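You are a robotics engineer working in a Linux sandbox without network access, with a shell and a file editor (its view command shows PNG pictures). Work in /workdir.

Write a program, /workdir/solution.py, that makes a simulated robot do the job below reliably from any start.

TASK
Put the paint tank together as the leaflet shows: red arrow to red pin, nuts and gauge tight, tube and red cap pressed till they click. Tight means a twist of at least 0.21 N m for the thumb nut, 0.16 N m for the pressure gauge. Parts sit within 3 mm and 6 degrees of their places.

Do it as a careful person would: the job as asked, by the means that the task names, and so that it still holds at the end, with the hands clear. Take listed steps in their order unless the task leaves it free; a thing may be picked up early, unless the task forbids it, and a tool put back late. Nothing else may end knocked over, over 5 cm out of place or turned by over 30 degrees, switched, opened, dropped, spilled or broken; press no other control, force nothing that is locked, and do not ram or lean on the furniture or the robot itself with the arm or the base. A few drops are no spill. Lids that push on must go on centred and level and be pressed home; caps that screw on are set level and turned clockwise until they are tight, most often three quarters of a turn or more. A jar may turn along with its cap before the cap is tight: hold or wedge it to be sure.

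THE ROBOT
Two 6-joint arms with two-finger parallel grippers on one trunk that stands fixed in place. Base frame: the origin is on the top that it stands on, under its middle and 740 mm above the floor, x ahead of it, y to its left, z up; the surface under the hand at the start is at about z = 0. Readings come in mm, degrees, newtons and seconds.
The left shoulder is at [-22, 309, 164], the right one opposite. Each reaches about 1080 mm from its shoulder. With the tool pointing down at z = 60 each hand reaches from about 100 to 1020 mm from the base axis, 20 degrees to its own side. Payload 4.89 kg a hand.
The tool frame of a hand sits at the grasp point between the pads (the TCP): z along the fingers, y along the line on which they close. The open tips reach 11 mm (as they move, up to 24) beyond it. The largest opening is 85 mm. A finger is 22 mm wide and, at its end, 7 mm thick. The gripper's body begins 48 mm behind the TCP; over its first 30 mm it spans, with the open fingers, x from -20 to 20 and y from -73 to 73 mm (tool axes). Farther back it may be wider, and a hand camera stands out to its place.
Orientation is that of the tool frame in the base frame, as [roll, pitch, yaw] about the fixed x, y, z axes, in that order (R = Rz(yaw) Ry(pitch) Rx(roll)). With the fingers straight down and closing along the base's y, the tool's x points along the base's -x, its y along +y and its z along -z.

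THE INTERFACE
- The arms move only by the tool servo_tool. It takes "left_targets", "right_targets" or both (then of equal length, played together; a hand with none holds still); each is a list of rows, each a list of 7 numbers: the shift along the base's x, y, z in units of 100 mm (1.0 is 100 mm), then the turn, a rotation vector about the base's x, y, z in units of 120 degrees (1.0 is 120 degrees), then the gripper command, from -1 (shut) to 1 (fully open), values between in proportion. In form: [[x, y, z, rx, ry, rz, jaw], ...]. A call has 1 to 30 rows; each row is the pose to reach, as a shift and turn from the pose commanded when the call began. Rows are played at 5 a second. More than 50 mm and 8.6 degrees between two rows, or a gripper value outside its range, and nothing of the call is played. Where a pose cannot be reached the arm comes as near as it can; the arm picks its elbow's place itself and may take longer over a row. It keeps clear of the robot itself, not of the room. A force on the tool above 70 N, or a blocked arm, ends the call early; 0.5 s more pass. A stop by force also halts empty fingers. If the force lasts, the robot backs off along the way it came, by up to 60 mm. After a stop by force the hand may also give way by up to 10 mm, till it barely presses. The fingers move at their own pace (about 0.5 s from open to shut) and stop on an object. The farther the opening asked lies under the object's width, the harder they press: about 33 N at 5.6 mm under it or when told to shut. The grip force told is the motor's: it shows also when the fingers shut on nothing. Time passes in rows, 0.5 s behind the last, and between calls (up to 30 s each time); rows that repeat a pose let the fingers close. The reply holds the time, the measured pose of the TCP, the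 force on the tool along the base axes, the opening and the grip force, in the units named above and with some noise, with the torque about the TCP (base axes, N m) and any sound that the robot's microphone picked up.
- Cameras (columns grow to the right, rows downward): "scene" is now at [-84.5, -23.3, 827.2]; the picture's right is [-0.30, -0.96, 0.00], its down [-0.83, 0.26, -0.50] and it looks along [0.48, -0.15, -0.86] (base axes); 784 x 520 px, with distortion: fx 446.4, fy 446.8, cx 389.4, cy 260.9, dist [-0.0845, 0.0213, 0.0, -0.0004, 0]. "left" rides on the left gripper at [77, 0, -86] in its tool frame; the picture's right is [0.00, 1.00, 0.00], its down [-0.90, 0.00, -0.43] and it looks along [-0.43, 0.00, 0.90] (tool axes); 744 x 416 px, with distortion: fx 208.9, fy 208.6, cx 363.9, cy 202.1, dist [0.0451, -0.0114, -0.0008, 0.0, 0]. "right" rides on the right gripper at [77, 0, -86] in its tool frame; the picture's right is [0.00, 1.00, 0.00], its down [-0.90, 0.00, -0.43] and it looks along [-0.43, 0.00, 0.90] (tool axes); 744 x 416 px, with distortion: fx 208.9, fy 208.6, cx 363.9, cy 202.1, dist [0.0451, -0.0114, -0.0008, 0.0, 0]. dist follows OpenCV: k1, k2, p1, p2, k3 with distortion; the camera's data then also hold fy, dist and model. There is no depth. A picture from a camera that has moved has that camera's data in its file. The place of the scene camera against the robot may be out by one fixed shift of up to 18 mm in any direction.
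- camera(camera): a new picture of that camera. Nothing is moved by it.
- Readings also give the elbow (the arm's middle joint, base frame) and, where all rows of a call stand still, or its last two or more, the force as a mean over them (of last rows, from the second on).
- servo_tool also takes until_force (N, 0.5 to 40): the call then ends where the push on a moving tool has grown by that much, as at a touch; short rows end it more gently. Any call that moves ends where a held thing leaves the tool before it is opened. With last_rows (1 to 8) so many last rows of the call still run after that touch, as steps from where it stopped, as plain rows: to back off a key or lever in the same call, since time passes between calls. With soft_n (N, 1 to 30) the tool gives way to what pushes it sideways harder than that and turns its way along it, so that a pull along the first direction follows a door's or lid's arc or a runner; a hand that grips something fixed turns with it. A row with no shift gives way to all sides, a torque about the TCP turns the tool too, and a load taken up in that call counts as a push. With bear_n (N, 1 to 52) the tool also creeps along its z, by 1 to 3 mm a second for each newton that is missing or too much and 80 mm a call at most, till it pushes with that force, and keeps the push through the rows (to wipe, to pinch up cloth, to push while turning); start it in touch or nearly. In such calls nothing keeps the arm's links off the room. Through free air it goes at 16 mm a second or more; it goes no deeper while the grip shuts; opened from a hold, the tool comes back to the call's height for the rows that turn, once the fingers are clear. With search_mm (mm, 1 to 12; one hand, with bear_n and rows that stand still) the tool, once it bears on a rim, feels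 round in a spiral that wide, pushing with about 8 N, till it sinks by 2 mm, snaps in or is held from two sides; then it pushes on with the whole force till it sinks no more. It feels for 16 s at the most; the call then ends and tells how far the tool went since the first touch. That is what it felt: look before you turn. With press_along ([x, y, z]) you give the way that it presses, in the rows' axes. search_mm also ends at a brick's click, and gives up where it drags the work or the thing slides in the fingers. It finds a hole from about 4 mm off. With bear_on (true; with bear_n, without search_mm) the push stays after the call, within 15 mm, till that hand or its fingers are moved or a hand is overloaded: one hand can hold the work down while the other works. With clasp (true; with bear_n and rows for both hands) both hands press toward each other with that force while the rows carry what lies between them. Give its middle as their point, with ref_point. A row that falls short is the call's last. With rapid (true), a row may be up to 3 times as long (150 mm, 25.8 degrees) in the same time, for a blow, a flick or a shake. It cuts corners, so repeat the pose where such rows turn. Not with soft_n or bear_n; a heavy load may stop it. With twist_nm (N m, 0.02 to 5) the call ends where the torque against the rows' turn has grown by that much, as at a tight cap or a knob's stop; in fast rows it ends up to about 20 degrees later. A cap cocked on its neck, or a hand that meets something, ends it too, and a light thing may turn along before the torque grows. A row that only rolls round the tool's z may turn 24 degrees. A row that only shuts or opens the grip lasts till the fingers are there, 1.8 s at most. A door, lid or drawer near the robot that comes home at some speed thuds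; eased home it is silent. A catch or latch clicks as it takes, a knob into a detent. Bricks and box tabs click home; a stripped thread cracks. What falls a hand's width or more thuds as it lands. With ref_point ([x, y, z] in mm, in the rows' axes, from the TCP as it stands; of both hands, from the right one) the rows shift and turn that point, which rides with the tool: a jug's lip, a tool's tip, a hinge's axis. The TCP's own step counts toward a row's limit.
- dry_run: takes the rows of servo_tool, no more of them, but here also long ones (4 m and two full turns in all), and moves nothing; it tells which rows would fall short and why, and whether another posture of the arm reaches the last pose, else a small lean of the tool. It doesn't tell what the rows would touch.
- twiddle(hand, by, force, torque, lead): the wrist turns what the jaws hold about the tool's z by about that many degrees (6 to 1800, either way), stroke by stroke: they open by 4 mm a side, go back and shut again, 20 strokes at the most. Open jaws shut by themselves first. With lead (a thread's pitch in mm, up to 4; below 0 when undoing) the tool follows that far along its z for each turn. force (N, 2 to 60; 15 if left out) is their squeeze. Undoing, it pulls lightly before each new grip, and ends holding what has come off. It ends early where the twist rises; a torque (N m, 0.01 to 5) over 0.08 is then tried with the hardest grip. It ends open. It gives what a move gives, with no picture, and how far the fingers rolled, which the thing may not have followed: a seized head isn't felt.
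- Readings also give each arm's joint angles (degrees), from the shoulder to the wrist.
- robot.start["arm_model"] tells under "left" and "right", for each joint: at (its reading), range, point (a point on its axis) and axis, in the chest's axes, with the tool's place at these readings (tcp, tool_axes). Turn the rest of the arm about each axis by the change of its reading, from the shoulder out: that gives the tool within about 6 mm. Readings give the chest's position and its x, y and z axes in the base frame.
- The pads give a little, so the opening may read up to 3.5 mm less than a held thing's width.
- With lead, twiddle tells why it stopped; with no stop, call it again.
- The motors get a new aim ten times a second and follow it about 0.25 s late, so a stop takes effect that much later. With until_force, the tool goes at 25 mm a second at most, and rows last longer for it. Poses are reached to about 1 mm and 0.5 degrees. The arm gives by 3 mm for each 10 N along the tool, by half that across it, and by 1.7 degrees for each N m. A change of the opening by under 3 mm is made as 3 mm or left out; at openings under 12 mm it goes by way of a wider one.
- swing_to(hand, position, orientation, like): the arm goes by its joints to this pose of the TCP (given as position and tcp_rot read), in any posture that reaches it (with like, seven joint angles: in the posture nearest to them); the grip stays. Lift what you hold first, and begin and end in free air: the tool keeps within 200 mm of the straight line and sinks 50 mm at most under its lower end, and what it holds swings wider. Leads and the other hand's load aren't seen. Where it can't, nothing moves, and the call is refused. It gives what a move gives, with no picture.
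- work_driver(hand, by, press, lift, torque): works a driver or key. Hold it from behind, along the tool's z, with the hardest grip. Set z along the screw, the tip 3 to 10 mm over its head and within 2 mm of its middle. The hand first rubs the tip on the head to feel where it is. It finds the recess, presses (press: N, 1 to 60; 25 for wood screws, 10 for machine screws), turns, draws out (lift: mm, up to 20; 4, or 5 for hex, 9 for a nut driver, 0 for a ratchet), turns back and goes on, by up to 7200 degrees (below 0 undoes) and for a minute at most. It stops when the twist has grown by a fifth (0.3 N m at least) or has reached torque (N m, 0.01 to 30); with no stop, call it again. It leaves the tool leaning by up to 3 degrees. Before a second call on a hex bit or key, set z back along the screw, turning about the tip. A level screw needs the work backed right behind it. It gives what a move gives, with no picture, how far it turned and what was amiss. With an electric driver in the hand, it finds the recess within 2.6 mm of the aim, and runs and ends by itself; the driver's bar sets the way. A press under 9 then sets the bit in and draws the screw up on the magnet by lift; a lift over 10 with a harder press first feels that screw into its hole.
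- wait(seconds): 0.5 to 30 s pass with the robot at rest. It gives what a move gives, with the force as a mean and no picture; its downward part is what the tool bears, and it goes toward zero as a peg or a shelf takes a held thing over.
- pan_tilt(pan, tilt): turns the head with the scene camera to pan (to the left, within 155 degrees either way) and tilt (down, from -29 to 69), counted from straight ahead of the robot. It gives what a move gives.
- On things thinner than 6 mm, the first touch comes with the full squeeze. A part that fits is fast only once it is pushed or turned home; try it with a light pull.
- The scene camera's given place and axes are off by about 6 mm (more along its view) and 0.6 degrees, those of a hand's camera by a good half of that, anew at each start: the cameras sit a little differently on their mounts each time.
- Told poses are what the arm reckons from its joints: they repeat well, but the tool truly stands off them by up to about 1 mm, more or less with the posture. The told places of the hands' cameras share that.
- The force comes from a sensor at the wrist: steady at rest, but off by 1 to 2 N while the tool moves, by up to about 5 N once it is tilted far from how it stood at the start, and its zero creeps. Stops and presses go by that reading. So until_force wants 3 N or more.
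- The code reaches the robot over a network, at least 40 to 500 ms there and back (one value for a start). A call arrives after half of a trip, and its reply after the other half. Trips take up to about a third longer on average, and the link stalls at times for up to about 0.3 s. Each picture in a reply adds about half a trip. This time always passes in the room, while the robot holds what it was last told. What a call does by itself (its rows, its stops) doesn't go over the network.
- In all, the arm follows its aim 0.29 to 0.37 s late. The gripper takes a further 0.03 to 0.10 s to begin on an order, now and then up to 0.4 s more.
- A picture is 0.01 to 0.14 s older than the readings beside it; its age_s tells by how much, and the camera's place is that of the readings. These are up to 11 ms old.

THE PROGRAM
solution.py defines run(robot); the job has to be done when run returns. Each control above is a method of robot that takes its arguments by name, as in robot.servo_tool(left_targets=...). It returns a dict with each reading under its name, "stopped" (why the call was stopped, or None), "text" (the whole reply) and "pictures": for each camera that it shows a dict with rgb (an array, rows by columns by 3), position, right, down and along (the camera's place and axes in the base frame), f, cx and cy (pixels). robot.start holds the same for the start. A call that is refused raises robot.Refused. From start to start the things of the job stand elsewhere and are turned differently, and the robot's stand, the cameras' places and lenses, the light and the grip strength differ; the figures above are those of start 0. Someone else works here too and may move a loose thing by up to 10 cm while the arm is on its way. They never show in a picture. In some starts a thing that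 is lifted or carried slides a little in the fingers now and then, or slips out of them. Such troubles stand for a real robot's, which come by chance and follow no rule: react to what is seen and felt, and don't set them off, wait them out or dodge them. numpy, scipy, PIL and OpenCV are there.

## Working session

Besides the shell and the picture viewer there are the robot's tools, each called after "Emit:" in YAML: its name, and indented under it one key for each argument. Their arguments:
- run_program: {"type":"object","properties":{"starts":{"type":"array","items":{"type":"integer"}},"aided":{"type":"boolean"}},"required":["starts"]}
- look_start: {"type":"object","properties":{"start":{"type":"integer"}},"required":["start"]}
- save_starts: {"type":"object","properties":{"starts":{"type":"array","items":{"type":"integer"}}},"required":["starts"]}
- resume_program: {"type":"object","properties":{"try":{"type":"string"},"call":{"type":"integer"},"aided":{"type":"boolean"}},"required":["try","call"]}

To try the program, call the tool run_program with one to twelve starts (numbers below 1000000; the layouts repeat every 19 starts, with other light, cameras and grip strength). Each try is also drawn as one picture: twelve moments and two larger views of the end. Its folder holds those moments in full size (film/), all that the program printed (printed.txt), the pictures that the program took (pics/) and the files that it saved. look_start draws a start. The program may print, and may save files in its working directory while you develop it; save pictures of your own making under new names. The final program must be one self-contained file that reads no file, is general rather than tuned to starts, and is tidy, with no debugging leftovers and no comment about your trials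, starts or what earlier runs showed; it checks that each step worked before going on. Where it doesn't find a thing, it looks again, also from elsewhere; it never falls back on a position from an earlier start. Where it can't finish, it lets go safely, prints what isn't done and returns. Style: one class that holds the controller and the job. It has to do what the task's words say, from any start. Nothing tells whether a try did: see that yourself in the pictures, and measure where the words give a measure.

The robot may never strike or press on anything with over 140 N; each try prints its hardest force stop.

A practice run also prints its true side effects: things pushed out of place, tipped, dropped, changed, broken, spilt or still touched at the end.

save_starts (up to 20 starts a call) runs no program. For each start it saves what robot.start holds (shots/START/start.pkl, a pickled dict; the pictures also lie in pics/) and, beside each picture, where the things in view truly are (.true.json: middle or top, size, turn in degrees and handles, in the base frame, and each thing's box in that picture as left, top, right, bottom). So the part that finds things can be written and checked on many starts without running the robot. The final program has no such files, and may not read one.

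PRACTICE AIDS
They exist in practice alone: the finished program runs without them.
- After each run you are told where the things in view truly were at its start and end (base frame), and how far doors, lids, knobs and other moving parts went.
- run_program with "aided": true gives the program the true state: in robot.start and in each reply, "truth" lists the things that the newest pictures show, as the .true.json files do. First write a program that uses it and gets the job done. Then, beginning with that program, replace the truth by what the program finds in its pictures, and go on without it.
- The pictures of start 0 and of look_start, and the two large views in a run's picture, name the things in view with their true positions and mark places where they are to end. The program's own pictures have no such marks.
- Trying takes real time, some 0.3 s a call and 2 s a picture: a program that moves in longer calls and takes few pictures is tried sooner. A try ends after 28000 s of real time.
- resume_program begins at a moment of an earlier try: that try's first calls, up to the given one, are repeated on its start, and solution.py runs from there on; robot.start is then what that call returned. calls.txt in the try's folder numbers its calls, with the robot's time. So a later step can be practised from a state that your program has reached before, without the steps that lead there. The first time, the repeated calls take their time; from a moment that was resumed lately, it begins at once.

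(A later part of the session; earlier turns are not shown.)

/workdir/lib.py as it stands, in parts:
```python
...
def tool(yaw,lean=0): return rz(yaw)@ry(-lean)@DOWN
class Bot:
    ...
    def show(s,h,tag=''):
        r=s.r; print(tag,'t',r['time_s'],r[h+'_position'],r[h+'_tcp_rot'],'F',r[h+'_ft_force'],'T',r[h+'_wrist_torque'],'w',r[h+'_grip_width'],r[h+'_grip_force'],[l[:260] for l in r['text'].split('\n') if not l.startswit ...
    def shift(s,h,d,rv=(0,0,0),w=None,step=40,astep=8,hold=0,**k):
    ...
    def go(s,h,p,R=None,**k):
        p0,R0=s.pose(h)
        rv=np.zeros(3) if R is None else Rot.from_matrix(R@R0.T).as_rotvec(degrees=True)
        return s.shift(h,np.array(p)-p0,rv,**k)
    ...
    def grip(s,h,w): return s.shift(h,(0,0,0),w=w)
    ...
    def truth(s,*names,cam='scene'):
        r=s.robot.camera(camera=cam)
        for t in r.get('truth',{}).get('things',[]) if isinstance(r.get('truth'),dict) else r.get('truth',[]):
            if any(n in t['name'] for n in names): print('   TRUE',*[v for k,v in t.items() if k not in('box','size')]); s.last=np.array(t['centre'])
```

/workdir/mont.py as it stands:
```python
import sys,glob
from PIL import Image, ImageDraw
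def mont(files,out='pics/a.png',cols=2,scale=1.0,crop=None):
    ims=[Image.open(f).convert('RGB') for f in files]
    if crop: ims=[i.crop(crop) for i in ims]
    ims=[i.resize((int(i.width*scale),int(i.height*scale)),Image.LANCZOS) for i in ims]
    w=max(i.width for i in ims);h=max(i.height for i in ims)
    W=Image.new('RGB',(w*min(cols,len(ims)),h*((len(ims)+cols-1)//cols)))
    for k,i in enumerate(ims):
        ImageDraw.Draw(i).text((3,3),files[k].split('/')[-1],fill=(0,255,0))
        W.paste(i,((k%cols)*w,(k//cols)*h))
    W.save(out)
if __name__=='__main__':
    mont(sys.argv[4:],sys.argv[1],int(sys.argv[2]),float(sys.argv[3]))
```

Emit:
resume_program:
  try: "runs/011_start0"
  call: 125
  aided: true

```text
start 0: the program ran to its end; ended at 512 s after 88 calls; force stops 0; side effects: tank nut is still touched; picture: runs/012_start0/film.png
truly, at the start (base frame, mm): tank liner middle [452.0, -336.0, 51.0], turned -94.0 degrees; rubber gasket middle [298.0, -346.0, 4.0], turned -95.0 degrees; tank cover middle [416.0, 100.0, 20.0], turned 95.0 degrees; thumb nut middle [118.0, -73.0, 8.0], turned -32.0 degrees; thumb nut middle [221.0, 14.0, 8.0], turned 167.0 degrees; thumb nut middle [281.0, 128.0, 8.0], turned -12.0 degrees; thumb nut middle [281.0, -5.0, 8.0], turned -165.0 degrees; pressure gauge middle [476.0, -448.0, 49.0], turned -113.0 degrees; pickup tube middle [541.0, -475.0, 77.0], turned -113.0 degrees; regulator cap middle [241.0, -479.0, 10.0], turned -131.0 degrees; paint tank middle [328.0, -145.0, 71.0], turned -90.0 degrees; fitting block middle [508.0, -461.0, 20.0], turned -113.0 degrees; leaflet middle [645.0, -176.0, 133.0], turned -89.0 degrees
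truly, at the end (base frame, mm): tank cover middle [327.0, -146.0, 141.0], turned -91.0 degrees; thumb nut middle [118.0, -73.0, 8.0], turned -32.0 degrees; thumb nut middle [221.0, 14.0, 8.0], turned 167.0 degrees; thumb nut middle [272.0, -91.0, 134.0], turned -61.0 degrees; thumb nut middle [281.0, -5.0, 8.0], turned -165.0 degrees; pressure gauge middle [326.0, -193.0, 158.0], turned -106.0 degrees; pickup tube middle [541.0, -474.0, 77.0], turned -116.0 degrees; regulator cap middle [182.0, -201.0, 14.0], turned 91.0 degrees; paint tank middle [327.0, -148.0, 71.0], turned -91.0 degrees; red scrap tray middle [378.0, 285.0, 14.0], turned -90.0 degrees; leaflet middle [645.0, -176.0, 133.0], turned -89.0 degrees
egulator cap [327.0, -97.0, 170.0] -86.0 0 [160.0, 180.0]
   TRUE regulator cap [182.0, -200.0, 14.0] 91.0 90 [-4.0, 31.0]
STOP stopped in row 12 (right hand): the force on the tool changed by as much as was asked; 
touch t 475.5 [327.5, -96.7, 184.0] [179.8, -0.1, -89.9] F [0.6, 0.0, 1.2] T [-0.02, 0.03, 0.02] w 0.0 25.7 []
press t 476.8 [327.5, -96.7, 184.0] [179.9, -0.1, -89.9] F [-0.7, -0.4, 5.5] T [-0.07, 0.04, 0.02] w 0.0 25.9 []
press t 478.1 [327.5, -96.7, 183.9] [179.9, -0.1, -89.9] F [-1.9, -1.6, 11.1] T [-0.06, 0.06, 0.02] w 0.0 25.9 []
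press t 479.4 [327.6, -96.7, 183.9] [-180.0, -0.1, -89.9] F [-3.0, -2.3, 16.2] T [-0.09, 0.1, 0.0] w 0.0 22.5 []
press t 480.7 [327.6, -96.7, 183.8] [-180.0, -0.2, -89.9] F [-4.3, -3.0, 21.2] T [-0.15, 0.11, 0.01] w 0.0 23.0 []
press t 482.0 [327.6, -96.6, 183.8] [-180.0, -0.2, -89.9] F [-5.4, -3.4, 26.5] T [-0.23, 0.15, 0.01] w 0.0 23.0 []
press t 483.3 [327.6, -96.6, 183.8] [-179.9, -0.2, -89.9] F [-6.5, -4.3, 31.3] T [-0.22, 0.17, -0.02] w 0.0 23.2 []
press t 484.6 [327.6, -96.6, 183.7] [-179.9, -0.3, -89.9] F [-7.8, -4.9, 36.8] T [-0.27, 0.17, -0.02] w 0.0 22.8 []
press t 485.9 [327.6, -96.6, 183.7] [-179.9, -0.3, -89.9] F [-9.0, -5.6, 41.9] T [-0.3, 0.17, -0.03] w 0.0 22.9 []
press t 487.2 [327.7, -96.5, 183.7] [-179.8, -0.3, -89.9] F [-9.7, -6.6, 46.7] T [-0.3, 0.23, -0.01] w 0.0 23.3 []
   TRUE regulator cap [182.0, -201.0, 14.0] 91.0 90 [-4.0, 31.0]
nut t 494.1 [273.5, -91.0, 154.8] [-179.6, 0.0, -135.2] F [6.0, -7.3, 2.4] T [-0.11, 0.0, -0.02] w 27.6 32.5 []
   turn -139.0 [-0.14, -0.03, 0.08] 27.2 []
   turn -143.0 [-0.08, -0.12, 0.18] 26.8 []
   turn -146.8 [-0.22, -0.08, 0.23] 26.4 []
   turn -150.7 [-0.07, -0.08, 0.23] 26.8 []
   turn -154.7 [-0.23, -0.07, 0.22] 26.8 []
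   turn -158.8 [-0.45, -0.06, 0.3] 26.8 []
   turn -162.7 [-0.09, 0.02, 0.2] 26.8 []
   turn -166.6 [0.0, -0.1, 0.27] 27.2 []
   turn -170.9 [-0.14, -0.1, 0.28] 27.2 []
   turn -174.7 [-0.21, -0.09, 0.31] 27.6 []
   turn -178.7 [-0.37, -0.01, 0.3] 27.6 []
   turn 177.4 [-0.15, 0.0, 0.21] 28.1 []
   turn 173.1 [-0.3, 0.08, 0.23] 28.1 []
   turn 169.0 [-0.04, -0.01, 0.19] 28.1 []
   TRUE tank cover [327.0, -146.0, 141.0] -91.0 1 [119.0, 162.0]
   TRUE thumb nut [118.0, -73.0, 8.0] -32.0 0 [0.0, 16.0]
   TRUE thumb nut [221.0, 14.0, 8.0] 167.0 0 [0.0, 16.0]
   TRUE thumb nut [272.0, -91.0, 134.0] -61.0 0 [126.0, 142.0]
   TRUE thumb nut [281.0, -5.0, 8.0] -165.0 0 [0.0, 16.0]
   TRUE paint tank [327.0, -148.0, 71.0] -91.0 0 [0.0, 141.0]
```

```bash
cd /workdir; grep -n -m1 -B40 'cap grip' runs/012_start0/printed.txt | cut -c1-170
```

```text
1-tube grip t 407.4 [540.2, -467.7, 153.2] [179.9, -22.2, -90.0] F [0.6, 0.2, 1.7] T [0.09, 0.06, -0.02] w 17.6 32.7 []
2-   TRUE pickup tube [540.0, -475.0, 77.0] -112.0 0 [4.0, 150.0]
3-STOP stopped in row 5 (right hand): the held thing left the tool; the commanded pose is now the measured one
4-   TRUE pickup tube [541.0, -474.0, 77.0] -116.0 0 [4.0, 150.0]
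5-   TRUE pickup tube [541.0, -474.0, 77.0] -116.0 0 [4.0, 150.0]
6-tube down t 420.2 [327.1, -137.0, 275.2] [180.0, -22.2, -90.0] F [0.4, -0.2, 1.3] T [0.15, 0.05, -0.01] w 0.0 26.9 []
7-   TRUE pickup tube [541.0, -474.0, 77.0] -116.0 0 [4.0, 150.0]
8-STOP stopped in row 23 (right hand): the force on the tool changed by as much as was asked; 
9-tube down t 425.4 [328.0, -137.1, 172.5] [180.0, -22.1, -90.0] F [1.0, 0.1, 1.4] T [0.21, 0.07, -0.02] w 0.0 26.2 []
10-   TRUE pickup tube [541.0, -474.0, 77.0] -116.0 0 [4.0, 150.0]
11-   TRUE pickup tube [541.0, -474.0, 77.0] -116.0 0 [4.0, 150.0]
12-touch t 433.7 [327.4, -143.9, 179.7] [-179.9, -0.3, -90.0] F [0.2, 0.2, 1.1] T [-0.03, 0.03, 0.01] w 0.0 26.3 []
13-press t 435.0 [327.5, -144.0, 177.6] [-179.9, -0.3, -90.0] F [0.3, 0.3, 0.5] T [-0.05, 0.05, 0.02] w 0.0 25.9 []
14-press t 436.3 [327.5, -143.9, 175.7] [-179.9, -0.3, -90.0] F [0.3, 0.6, 0.6] T [-0.08, 0.06, 0.02] w 0.0 26.5 []
15-press t 437.6 [327.6, -143.9, 173.6] [-179.9, -0.3, -90.0] F [-0.1, 0.3, 0.5] T [-0.04, 0.0, 0.02] w 0.0 26.1 []
16-press t 438.9 [327.7, -143.9, 171.6] [-179.9, -0.3, -90.0] F [0.3, -0.1, 0.5] T [0.02, 0.04, 0.01] w 0.0 26.4 []
17-press t 440.2 [327.4, -144.0, 170.2] [-179.9, -0.3, -90.0] F [0.2, -0.6, 2.7] T [0.03, 0.04, 0.02] w 0.0 23.0 []
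18-press t 441.5 [327.4, -144.0, 170.1] [-179.8, -0.3, -90.0] F [-0.7, -0.9, 6.4] T [0.01, 0.04, 0.03] w 0.0 23.0 []
19-press t 442.8 [327.5, -144.0, 170.1] [-179.8, -0.3, -90.0] F [-1.9, -1.8, 11.7] T [0.02, 0.09, 0.0] w 0.0 22.9 []
20-press t 444.1 [327.5, -144.0, 170.0] [-179.9, -0.3, -90.0] F [-3.2, -2.5, 16.9] T [-0.01, 0.13, 0.02] w 0.0 23.1 []
21-press t 445.4 [327.5, -144.0, 170.0] [-179.8, -0.3, -90.0] F [-5.0, -3.3, 23.1] T [-0.04, 0.17, 0.02] w 0.0 23.2 []
22-press t 446.7 [327.6, -144.0, 170.0] [-179.8, -0.3, -90.0] F [-5.5, -3.9, 26.7] T [-0.04, 0.21, 0.02] w 0.0 22.5 []
23-press t 448.0 [327.6, -144.0, 170.0] [-179.8, -0.3, -90.0] F [-6.7, -4.4, 32.5] T [-0.08, 0.26, 0.01] w 0.0 22.9 []
24-press t 449.3 [327.6, -144.0, 170.0] [-179.8, -0.3, -90.0] F [-8.4, -5.1, 38.6] T [-0.11, 0.28, 0.01] w 0.0 22.9 []
25-   TRUE pickup tube [541.0, -474.0, 77.0] -116.0 0 [4.0, 150.0]
26:cap grip t 459.3 [248.6, -471.5, 28.2] [-179.9, -35.2, -135.2] F [0.0, 0.1, 1.4] T [0.1, -0.03, 0.01] w 28.1 32.7 []
```

```bash
cd /workdir; sed -n 27,34p runs/012_start0/printed.txt | cut -c1-170; sed -n 126,134p runs/012_start0/calls.txt | cut -c1-150;  python3 -c "
from mont import *
f=[x for x in sorted(glob.glob('runs/012_start0/pics/*.png')) if 'scene' not in x]
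print([x.split('/')[-1][:-4] for x in f])
g=[x for x in f if 'right' in x]
mont(g[1:4]+g[7:10],'pics/a.png',3,2,(240,110,490,330))"
```

```text
   TRUE regulator cap [241.0, -479.0, 10.0] -131.0 0 [0.0, 20.0]
   TRUE regulator cap [327.0, -97.0, 182.0] -86.0 0 [172.0, 192.0]
STOP stopped in row 9 (right hand): the force on the tool changed by as much as was asked; 
cap down t 468.1 [327.4, -85.9, 188.8] [180.0, -34.7, -89.9] F [1.0, 0.0, 2.2] T [0.22, 0.08, -0.05] w 28.1 32.8 []
   TRUE regulator cap [327.0, -97.0, 170.0] -86.0 0 [160.0, 180.0]
   TRUE regulator cap [182.0, -200.0, 14.0] 91.0 90 [-4.0, 31.0]
STOP stopped in row 12 (right hand): the force on the tool changed by as much as was asked; 
touch t 475.5 [327.5, -96.7, 184.0] [179.8, -0.1, -89.9] F [0.6, 0.0, 1.2] T [-0.02, 0.03, 0.02] w 0.0 25.7 []
126 398.1 s servo_tool
127 401.8 s servo_tool
128 403.4 s servo_tool
129 404.4 s wait
130 404.5 s camera
131 406.2 s servo_tool
132 407.4 s servo_tool
133 407.4 s camera
134 408.8 s servo_tool
['156_right', '161_right', '164_right', '167_right', '169_right', '172_left', '175_left', '177_left', '180_left', '198_right', '202_right', '205_right', '210_right', '213_right', '216_right', '229_right', '248_right']
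```

View /workdir/pics/a.png

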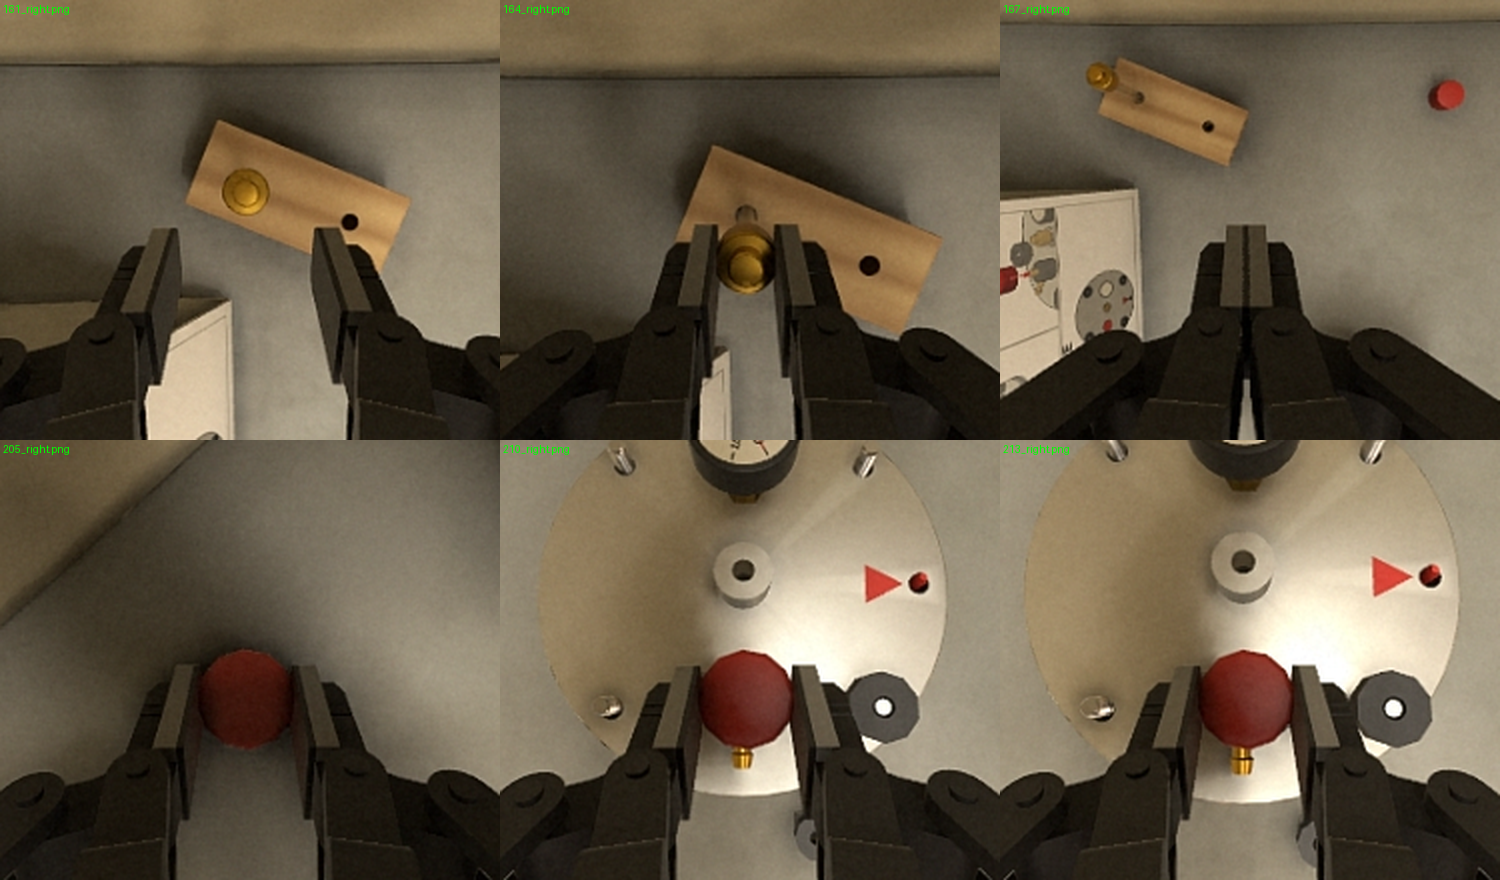

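```bash
cd /workdir; cat > solution.py <<'E'
import sys; sys.path.insert(0,'/workdir')
from lib import *
def run(robot):
    b=Bot(robot); h='right'
    b.shift(h,(0,0,70))
    R=tool(90,-22); z=R[:,2]
    g=np.array([540.4,-475,135.])-z*14
    b.go(h,(440,-380,260),R,w=40); b.go(h,g-z*45); b.go(h,g,step=10)
    b.grip(h,0); b.show(h,'tube grip')
    for i in range(5):
        b.shift(h,(0,0,8),step=4); b.show(h,'lift')
    b.truth('tube',cam=h)
    b.shift(h,(0,0,30),step=10); b.go(h,(440,-380,330)); b.truth('tube',cam=h)
    boss=np.array([327.2,-144,146.])
    b.go(h,boss+(0,0,131+15)-z*14); b.truth('tube',cam=h)
    b.shift(h,(0,0,-35),step=2,until_force=3); b.show(h,'tube down'); b.truth('tube',cam=h)
    if b.r['stopped']:
        b.shift(h,(0,0,0),hold=5,bear_n=4,search_mm=3,press_along=[0,0,-1]); b.show(h,'search'); b.truth('tube',cam=h)
    b.shift(h,(0,0,-130),step=5,until_force=5); b.show(h,'tube down'); b.truth('tube',cam=h)
    b.grip(h,36); b.shift(h,-z*50); b.truth('tube',cam=h)
    b.go(h,(boss[0],boss[1],240),tool(90),w=0); b.shift(h,(0,0,-60),step=5,until_force=4); b.show(h,'touch')
    for i in range(8):
        b.shift(h,(0,0,-2.5),hold=2); b.show(h,'press')
        if 'click' in b.r['text'] or b.r[h+'_ft_force'][2]>45: break
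    b.shift(h,(0,0,80),w=45); b.truth('tube',cam=h)
    R=tool(45,-35); z=R[:,2]; g=np.array([241,-479,13.])-z*17
    b.go(h,(330,-380,260),R); b.go(h,g-z*60); b.go(h,g,step=10); b.grip(h,0); b.show(h,'cap grip')
    b.go(h,g-z*80+(0,0,20)); b.go(h,(330,-380,260)); R=tool(90,-35); z=R[:,2]
    stem=boss+(0,48,14); b.go(h,stem+(0,0,60)-z*17,R); b.go(h,stem+(0,0,25)-z*17,R)
    b.shift(h,(0,0,-35),step=2,until_force=4); b.show(h,'cap down'); b.truth('cap',cam=h)
    b.shift(h,(0,0,0),hold=5,bear_n=8,search_mm=3,press_along=[0,0,-1]); b.show(h,'search'); b.truth('cap',cam=h)
    for i in range(4):
        b.shift(h,(0,0,-2),hold=2); b.show(h,'press')
        if 'click' in b.r['text']: break
    b.truth('cap',cam=h)
    b.shift(h,(0,0,3)); b.grip(h,45); b.shift(h,-z*50); b.truth('cap',cam=h)
    b.go(h,(stem[0],stem[1],240),tool(90),w=0); b.shift(h,(0,0,-60),step=5,until_force=4); b.show(h,'touch')
    for i in range(7):
        b.shift(h,(0,0,-2.5),hold=2); b.show(h,'press')
        if 'click' in b.r['text'] or b.r[h+'_ft_force'][2]>45: break
    b.shift(h,(0,0,80),w=42); b.truth('cap',cam=h)
E
```

```text
(no output)
```

Emit:
resume_program:
  try: "runs/011_start0"
  call: 125
  aided: true

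```text
start 0: the program ran to its end; ended at 492 s after 69 calls; force stops 0; side effects: none; picture: runs/013_start0/film.png
truly, at the start (base frame, mm): tank liner middle [452.0, -336.0, 51.0], turned -94.0 degrees; rubber gasket middle [298.0, -346.0, 4.0], turned -95.0 degrees; tank cover middle [416.0, 100.0, 20.0], turned 95.0 degrees; thumb nut middle [118.0, -73.0, 8.0], turned -32.0 degrees; thumb nut middle [221.0, 14.0, 8.0], turned 167.0 degrees; thumb nut middle [281.0, 128.0, 8.0], turned -12.0 degrees; thumb nut middle [281.0, -5.0, 8.0], turned -165.0 degrees; pressure gauge middle [476.0, -448.0, 49.0], turned -113.0 degrees; pickup tube middle [541.0, -475.0, 77.0], turned -113.0 degrees; regulator cap middle [241.0, -479.0, 10.0], turned -131.0 degrees; paint tank middle [328.0, -145.0, 71.0], turned -90.0 degrees; fitting block middle [508.0, -461.0, 20.0], turned -113.0 degrees; leaflet middle [645.0, -176.0, 133.0], turned -89.0 degrees
truly, at the end (base frame, mm): tank liner middle [328.0, -145.0, 64.0], turned -92.0 degrees; tank cover middle [328.0, -147.0, 140.0], turned -91.0 degrees; thumb nut middle [118.0, -73.0, 8.0], turned -32.0 degrees; thumb nut middle [221.0, 14.0, 8.0], turned 167.0 degrees; thumb nut middle [273.0, -92.0, 134.0], turned -37.0 degrees; thumb nut middle [281.0, -5.0, 8.0], turned -165.0 degrees; pressure gauge middle [327.0, -194.0, 157.0], turned -105.0 degrees; pickup tube middle [417.0, 86.0, 7.0], turned -22.0 degrees; regulator cap middle [328.0, -100.0, 158.0], turned -86.0 degrees; paint tank middle [328.0, -149.0, 71.0], turned -91.0 degrees; red scrap tray middle [378.0, 285.0, 14.0], turned -90.0 degrees; leaflet middle [645.0, -176.0, 133.0], turned -89.0 degrees
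417.0, 86.0, 7.0] -22.0 88 [-6.0, 20.0]
cap grip t 451.9 [247.6, -471.8, 27.0] [179.8, -34.9, -135.1] F [-0.1, -0.5, 1.1] T [0.14, -0.03, -0.01] w 28.1 32.5 []
STOP stopped in row 8 (right hand): the force on the tool changed by as much as was asked; 
cap down t 460.4 [328.0, -86.2, 187.5] [179.9, -34.8, -90.0] F [0.9, -0.1, 1.6] T [0.21, 0.08, -0.05] w 28.1 32.7 []
   TRUE regulator cap [327.0, -96.0, 170.0] -86.0 0 [160.0, 180.0]
STOP stopped in row 6 (right hand): it sank and bears again, or is held from two sides; the commanded pose is now the measured one
search t 468.1 [329.2, -89.8, 176.6] [179.8, -35.7, -90.0] F [0.6, -0.5, 2.9] T [0.22, 0.06, -0.03] w 28.1 33.2 ['the right tool went since the first touch: [1.1, -3.6, -10.6]']
   TRUE regulator cap [328.0, -100.0, 160.0] -86.0 1 [149.0, 170.0]
press t 469.5 [329.2, -89.7, 176.4] [179.9, -35.8, -90.0] F [0.3, -1.6, 7.3] T [0.19, 0.09, -0.06] w 28.1 32.8 []
press t 470.8 [328.7, -90.2, 175.4] [179.9, -36.0, -90.0] F [-1.0, -4.1, 10.6] T [0.11, 0.1, -0.09] w 28.1 32.8 ['heard: snap']
press t 472.1 [328.7, -90.3, 175.3] [179.9, -35.9, -90.1] F [-1.1, -3.6, 17.2] T [0.09, 0.12, -0.13] w 28.1 33.1 []
press t 473.4 [328.7, -90.2, 175.2] [-180.0, -36.1, -90.1] F [-1.9, -4.5, 22.5] T [-0.04, 0.13, -0.13] w 28.1 33.0 []
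   TRUE regulator cap [328.0, -100.0, 158.0] -86.0 0 [148.0, 168.0]
   TRUE regulator cap [328.0, -100.0, 158.0] -86.0 0 [148.0, 169.0]
STOP stopped in row 12 (right hand): the force on the tool changed by as much as was asked; 
touch t 481.8 [328.0, -95.5, 192.3] [-180.0, -0.2, -90.1] F [0.6, 0.5, 1.8] T [-0.06, 0.05, 0.02] w 0.0 26.1 []
press t 483.1 [327.8, -95.8, 192.2] [-179.9, -0.2, -90.1] F [-0.5, -0.5, 8.5] T [-0.11, 0.1, 0.03] w 0.0 23.1 []
press t 484.4 [327.7, -95.8, 192.1] [-179.7, -0.3, -90.1] F [1.0, -2.0, 13.3] T [-0.14, 0.08, 0.04] w 0.0 23.1 []
press t 485.7 [327.8, -95.8, 192.1] [-179.9, -0.2, -90.1] F [-2.8, -2.3, 18.8] T [-0.14, 0.15, 0.03] w 0.0 23.0 []
press t 487.0 [327.7, -95.8, 192.0] [-179.7, -0.3, -90.1] F [-1.6, -3.8, 25.9] T [-0.22, 0.15, 0.02] w 0.0 23.0 []
press t 488.3 [327.8, -95.7, 192.0] [-179.6, -0.3, -90.1] F [-2.6, -5.3, 31.5] T [-0.19, 0.16, 0.02] w 0.0 23.3 []
press t 489.6 [327.8, -95.7, 192.0] [-179.6, -0.3, -90.1] F [-4.0, -5.9, 39.0] T [-0.24, 0.23, 0.02] w 0.0 22.9 []
press t 490.9 [327.8, -95.7, 191.9] [-179.6, -0.3, -90.1] F [-4.8, -6.4, 43.9] T [-0.27, 0.24, 0.01] w 0.0 23.1 []
   TRUE regulator cap [328.0, -100.0, 158.0] -86.0 0 [148.0, 169.0]
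```

```bash
cd /workdir; grep -m1 -B40 'cap grip' runs/013_start0/printed.txt | cut -c1-190
```

```text
tube grip t 406.3 [540.5, -469.5, 148.4] [179.9, -22.2, -90.0] F [0.5, 0.0, 1.2] T [0.11, 0.07, -0.02] w 18.0 33.1 []
lift t 407.4 [540.3, -469.5, 156.2] [179.9, -22.2, -90.0] F [0.7, -0.1, 0.0] T [0.11, 0.09, -0.04] w 18.0 32.6 []
lift t 408.5 [540.5, -469.5, 164.0] [179.9, -22.2, -90.0] F [0.7, -0.3, -0.4] T [0.11, 0.08, -0.03] w 18.0 32.5 []
lift t 409.6 [540.4, -469.7, 172.3] [179.9, -22.2, -90.0] F [0.7, -0.2, 0.1] T [0.12, 0.1, -0.04] w 18.0 32.6 []
lift t 410.7 [540.4, -469.6, 180.1] [179.9, -22.2, -90.0] F [0.1, -0.3, 0.1] T [0.14, 0.0, -0.02] w 18.0 32.8 []
lift t 411.8 [540.2, -469.7, 188.1] [179.9, -22.2, -90.0] F [0.4, 0.1, 0.0] T [0.08, 0.05, -0.03] w 18.0 33.4 []
   TRUE pickup tube [540.0, -475.0, 117.0] -113.0 0 [44.0, 190.0]
   TRUE pickup tube [440.0, -385.0, 259.0] -113.0 0 [186.0, 332.0]
   TRUE pickup tube [339.0, -166.0, 237.0] -99.0 25 [165.0, 308.0]
STOP stopped in row 4 (right hand): the force on the tool changed by as much as was asked; 
tube down t 418.7 [327.8, -137.6, 301.7] [-178.8, -22.0, -89.8] F [3.2, -0.4, -0.1] T [0.15, -0.31, 0.14] w 19.2 33.1 []
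   TRUE pickup tube [339.0, -165.0, 232.0] -99.0 25 [160.0, 304.0]
STOP stopped in row 6 (right hand): it sank and bears again, or is held from two sides; the commanded pose is now the measured one
search t 424.9 [333.0, -136.5, 275.8] [172.6, -21.9, -89.8] F [0.4, -0.1, 1.4] T [0.13, 0.04, -0.03] w 18.0 32.8 ['the right tool went since the first touch: [4.7, 1.4, -25.4]']
   TRUE pickup tube [329.0, -159.0, 198.0] -101.0 15 [125.0, 271.0]
STOP stopped in row 2 (right hand): the force on the tool changed by as much as was asked; 
tube down t 426.1 [333.1, -136.1, 275.7] [172.8, -21.7, -89.8] F [0.8, 0.8, 1.2] T [0.15, -0.02, 0.0] w 18.0 32.4 []
   TRUE pickup tube [329.0, -159.0, 198.0] -101.0 15 [125.0, 271.0]
   TRUE pickup tube [417.0, 86.0, 7.0] -22.0 88 [-6.0, 20.0]
touch t 432.9 [327.1, -143.8, 179.5] [-179.8, -0.2, -89.7] F [0.4, -0.2, 0.6] T [0.03, 0.06, 0.02] w 0.0 26.3 []
press t 434.2 [327.3, -144.0, 177.9] [-179.8, -0.2, -89.7] F [0.0, 0.2, 0.8] T [-0.03, 0.0, 0.02] w 0.0 26.6 []
press t 435.5 [327.4, -143.6, 174.6] [-179.8, -0.2, -89.7] F [0.4, 0.3, 0.8] T [-0.04, 0.06, 0.01] w 0.0 26.7 []
press t 436.8 [327.2, -144.0, 172.8] [-179.8, -0.2, -89.7] F [0.6, 0.3, 0.5] T [-0.05, 0.09, 0.01] w 0.0 26.6 []
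press t 438.1 [327.3, -143.9, 170.4] [-179.8, -0.2, -89.7] F [0.6, -0.4, 1.8] T [0.06, 0.06, 0.02] w 0.0 23.0 []
press t 439.4 [327.3, -143.9, 170.3] [-179.8, -0.2, -89.7] F [-0.4, -0.9, 6.2] T [0.0, 0.1, 0.01] w 0.0 23.0 []
press t 440.7 [327.3, -143.9, 170.2] [-179.8, -0.3, -89.7] F [-2.2, -1.9, 14.1] T [-0.02, 0.17, 0.02] w 0.0 23.5 []
press t 442.0 [327.4, -143.9, 170.2] [-179.8, -0.3, -89.7] F [-4.0, -2.9, 20.8] T [-0.05, 0.25, 0.02] w 0.0 23.1 []
press t 443.3 [327.4, -143.9, 170.2] [-179.8, -0.3, -89.7] F [-5.3, -3.6, 26.6] T [-0.06, 0.26, -0.01] w 0.0 22.7 []
   TRUE pickup tube [417.0, 86.0, 7.0] -22.0 88 [-6.0, 20.0]
cap grip t 451.9 [247.6, -471.8, 27.0] [179.8, -34.9, -135.1] F [-0.1, -0.5, 1.1] T [0.14, -0.03, -0.01] w 28.1 32.5 []
```

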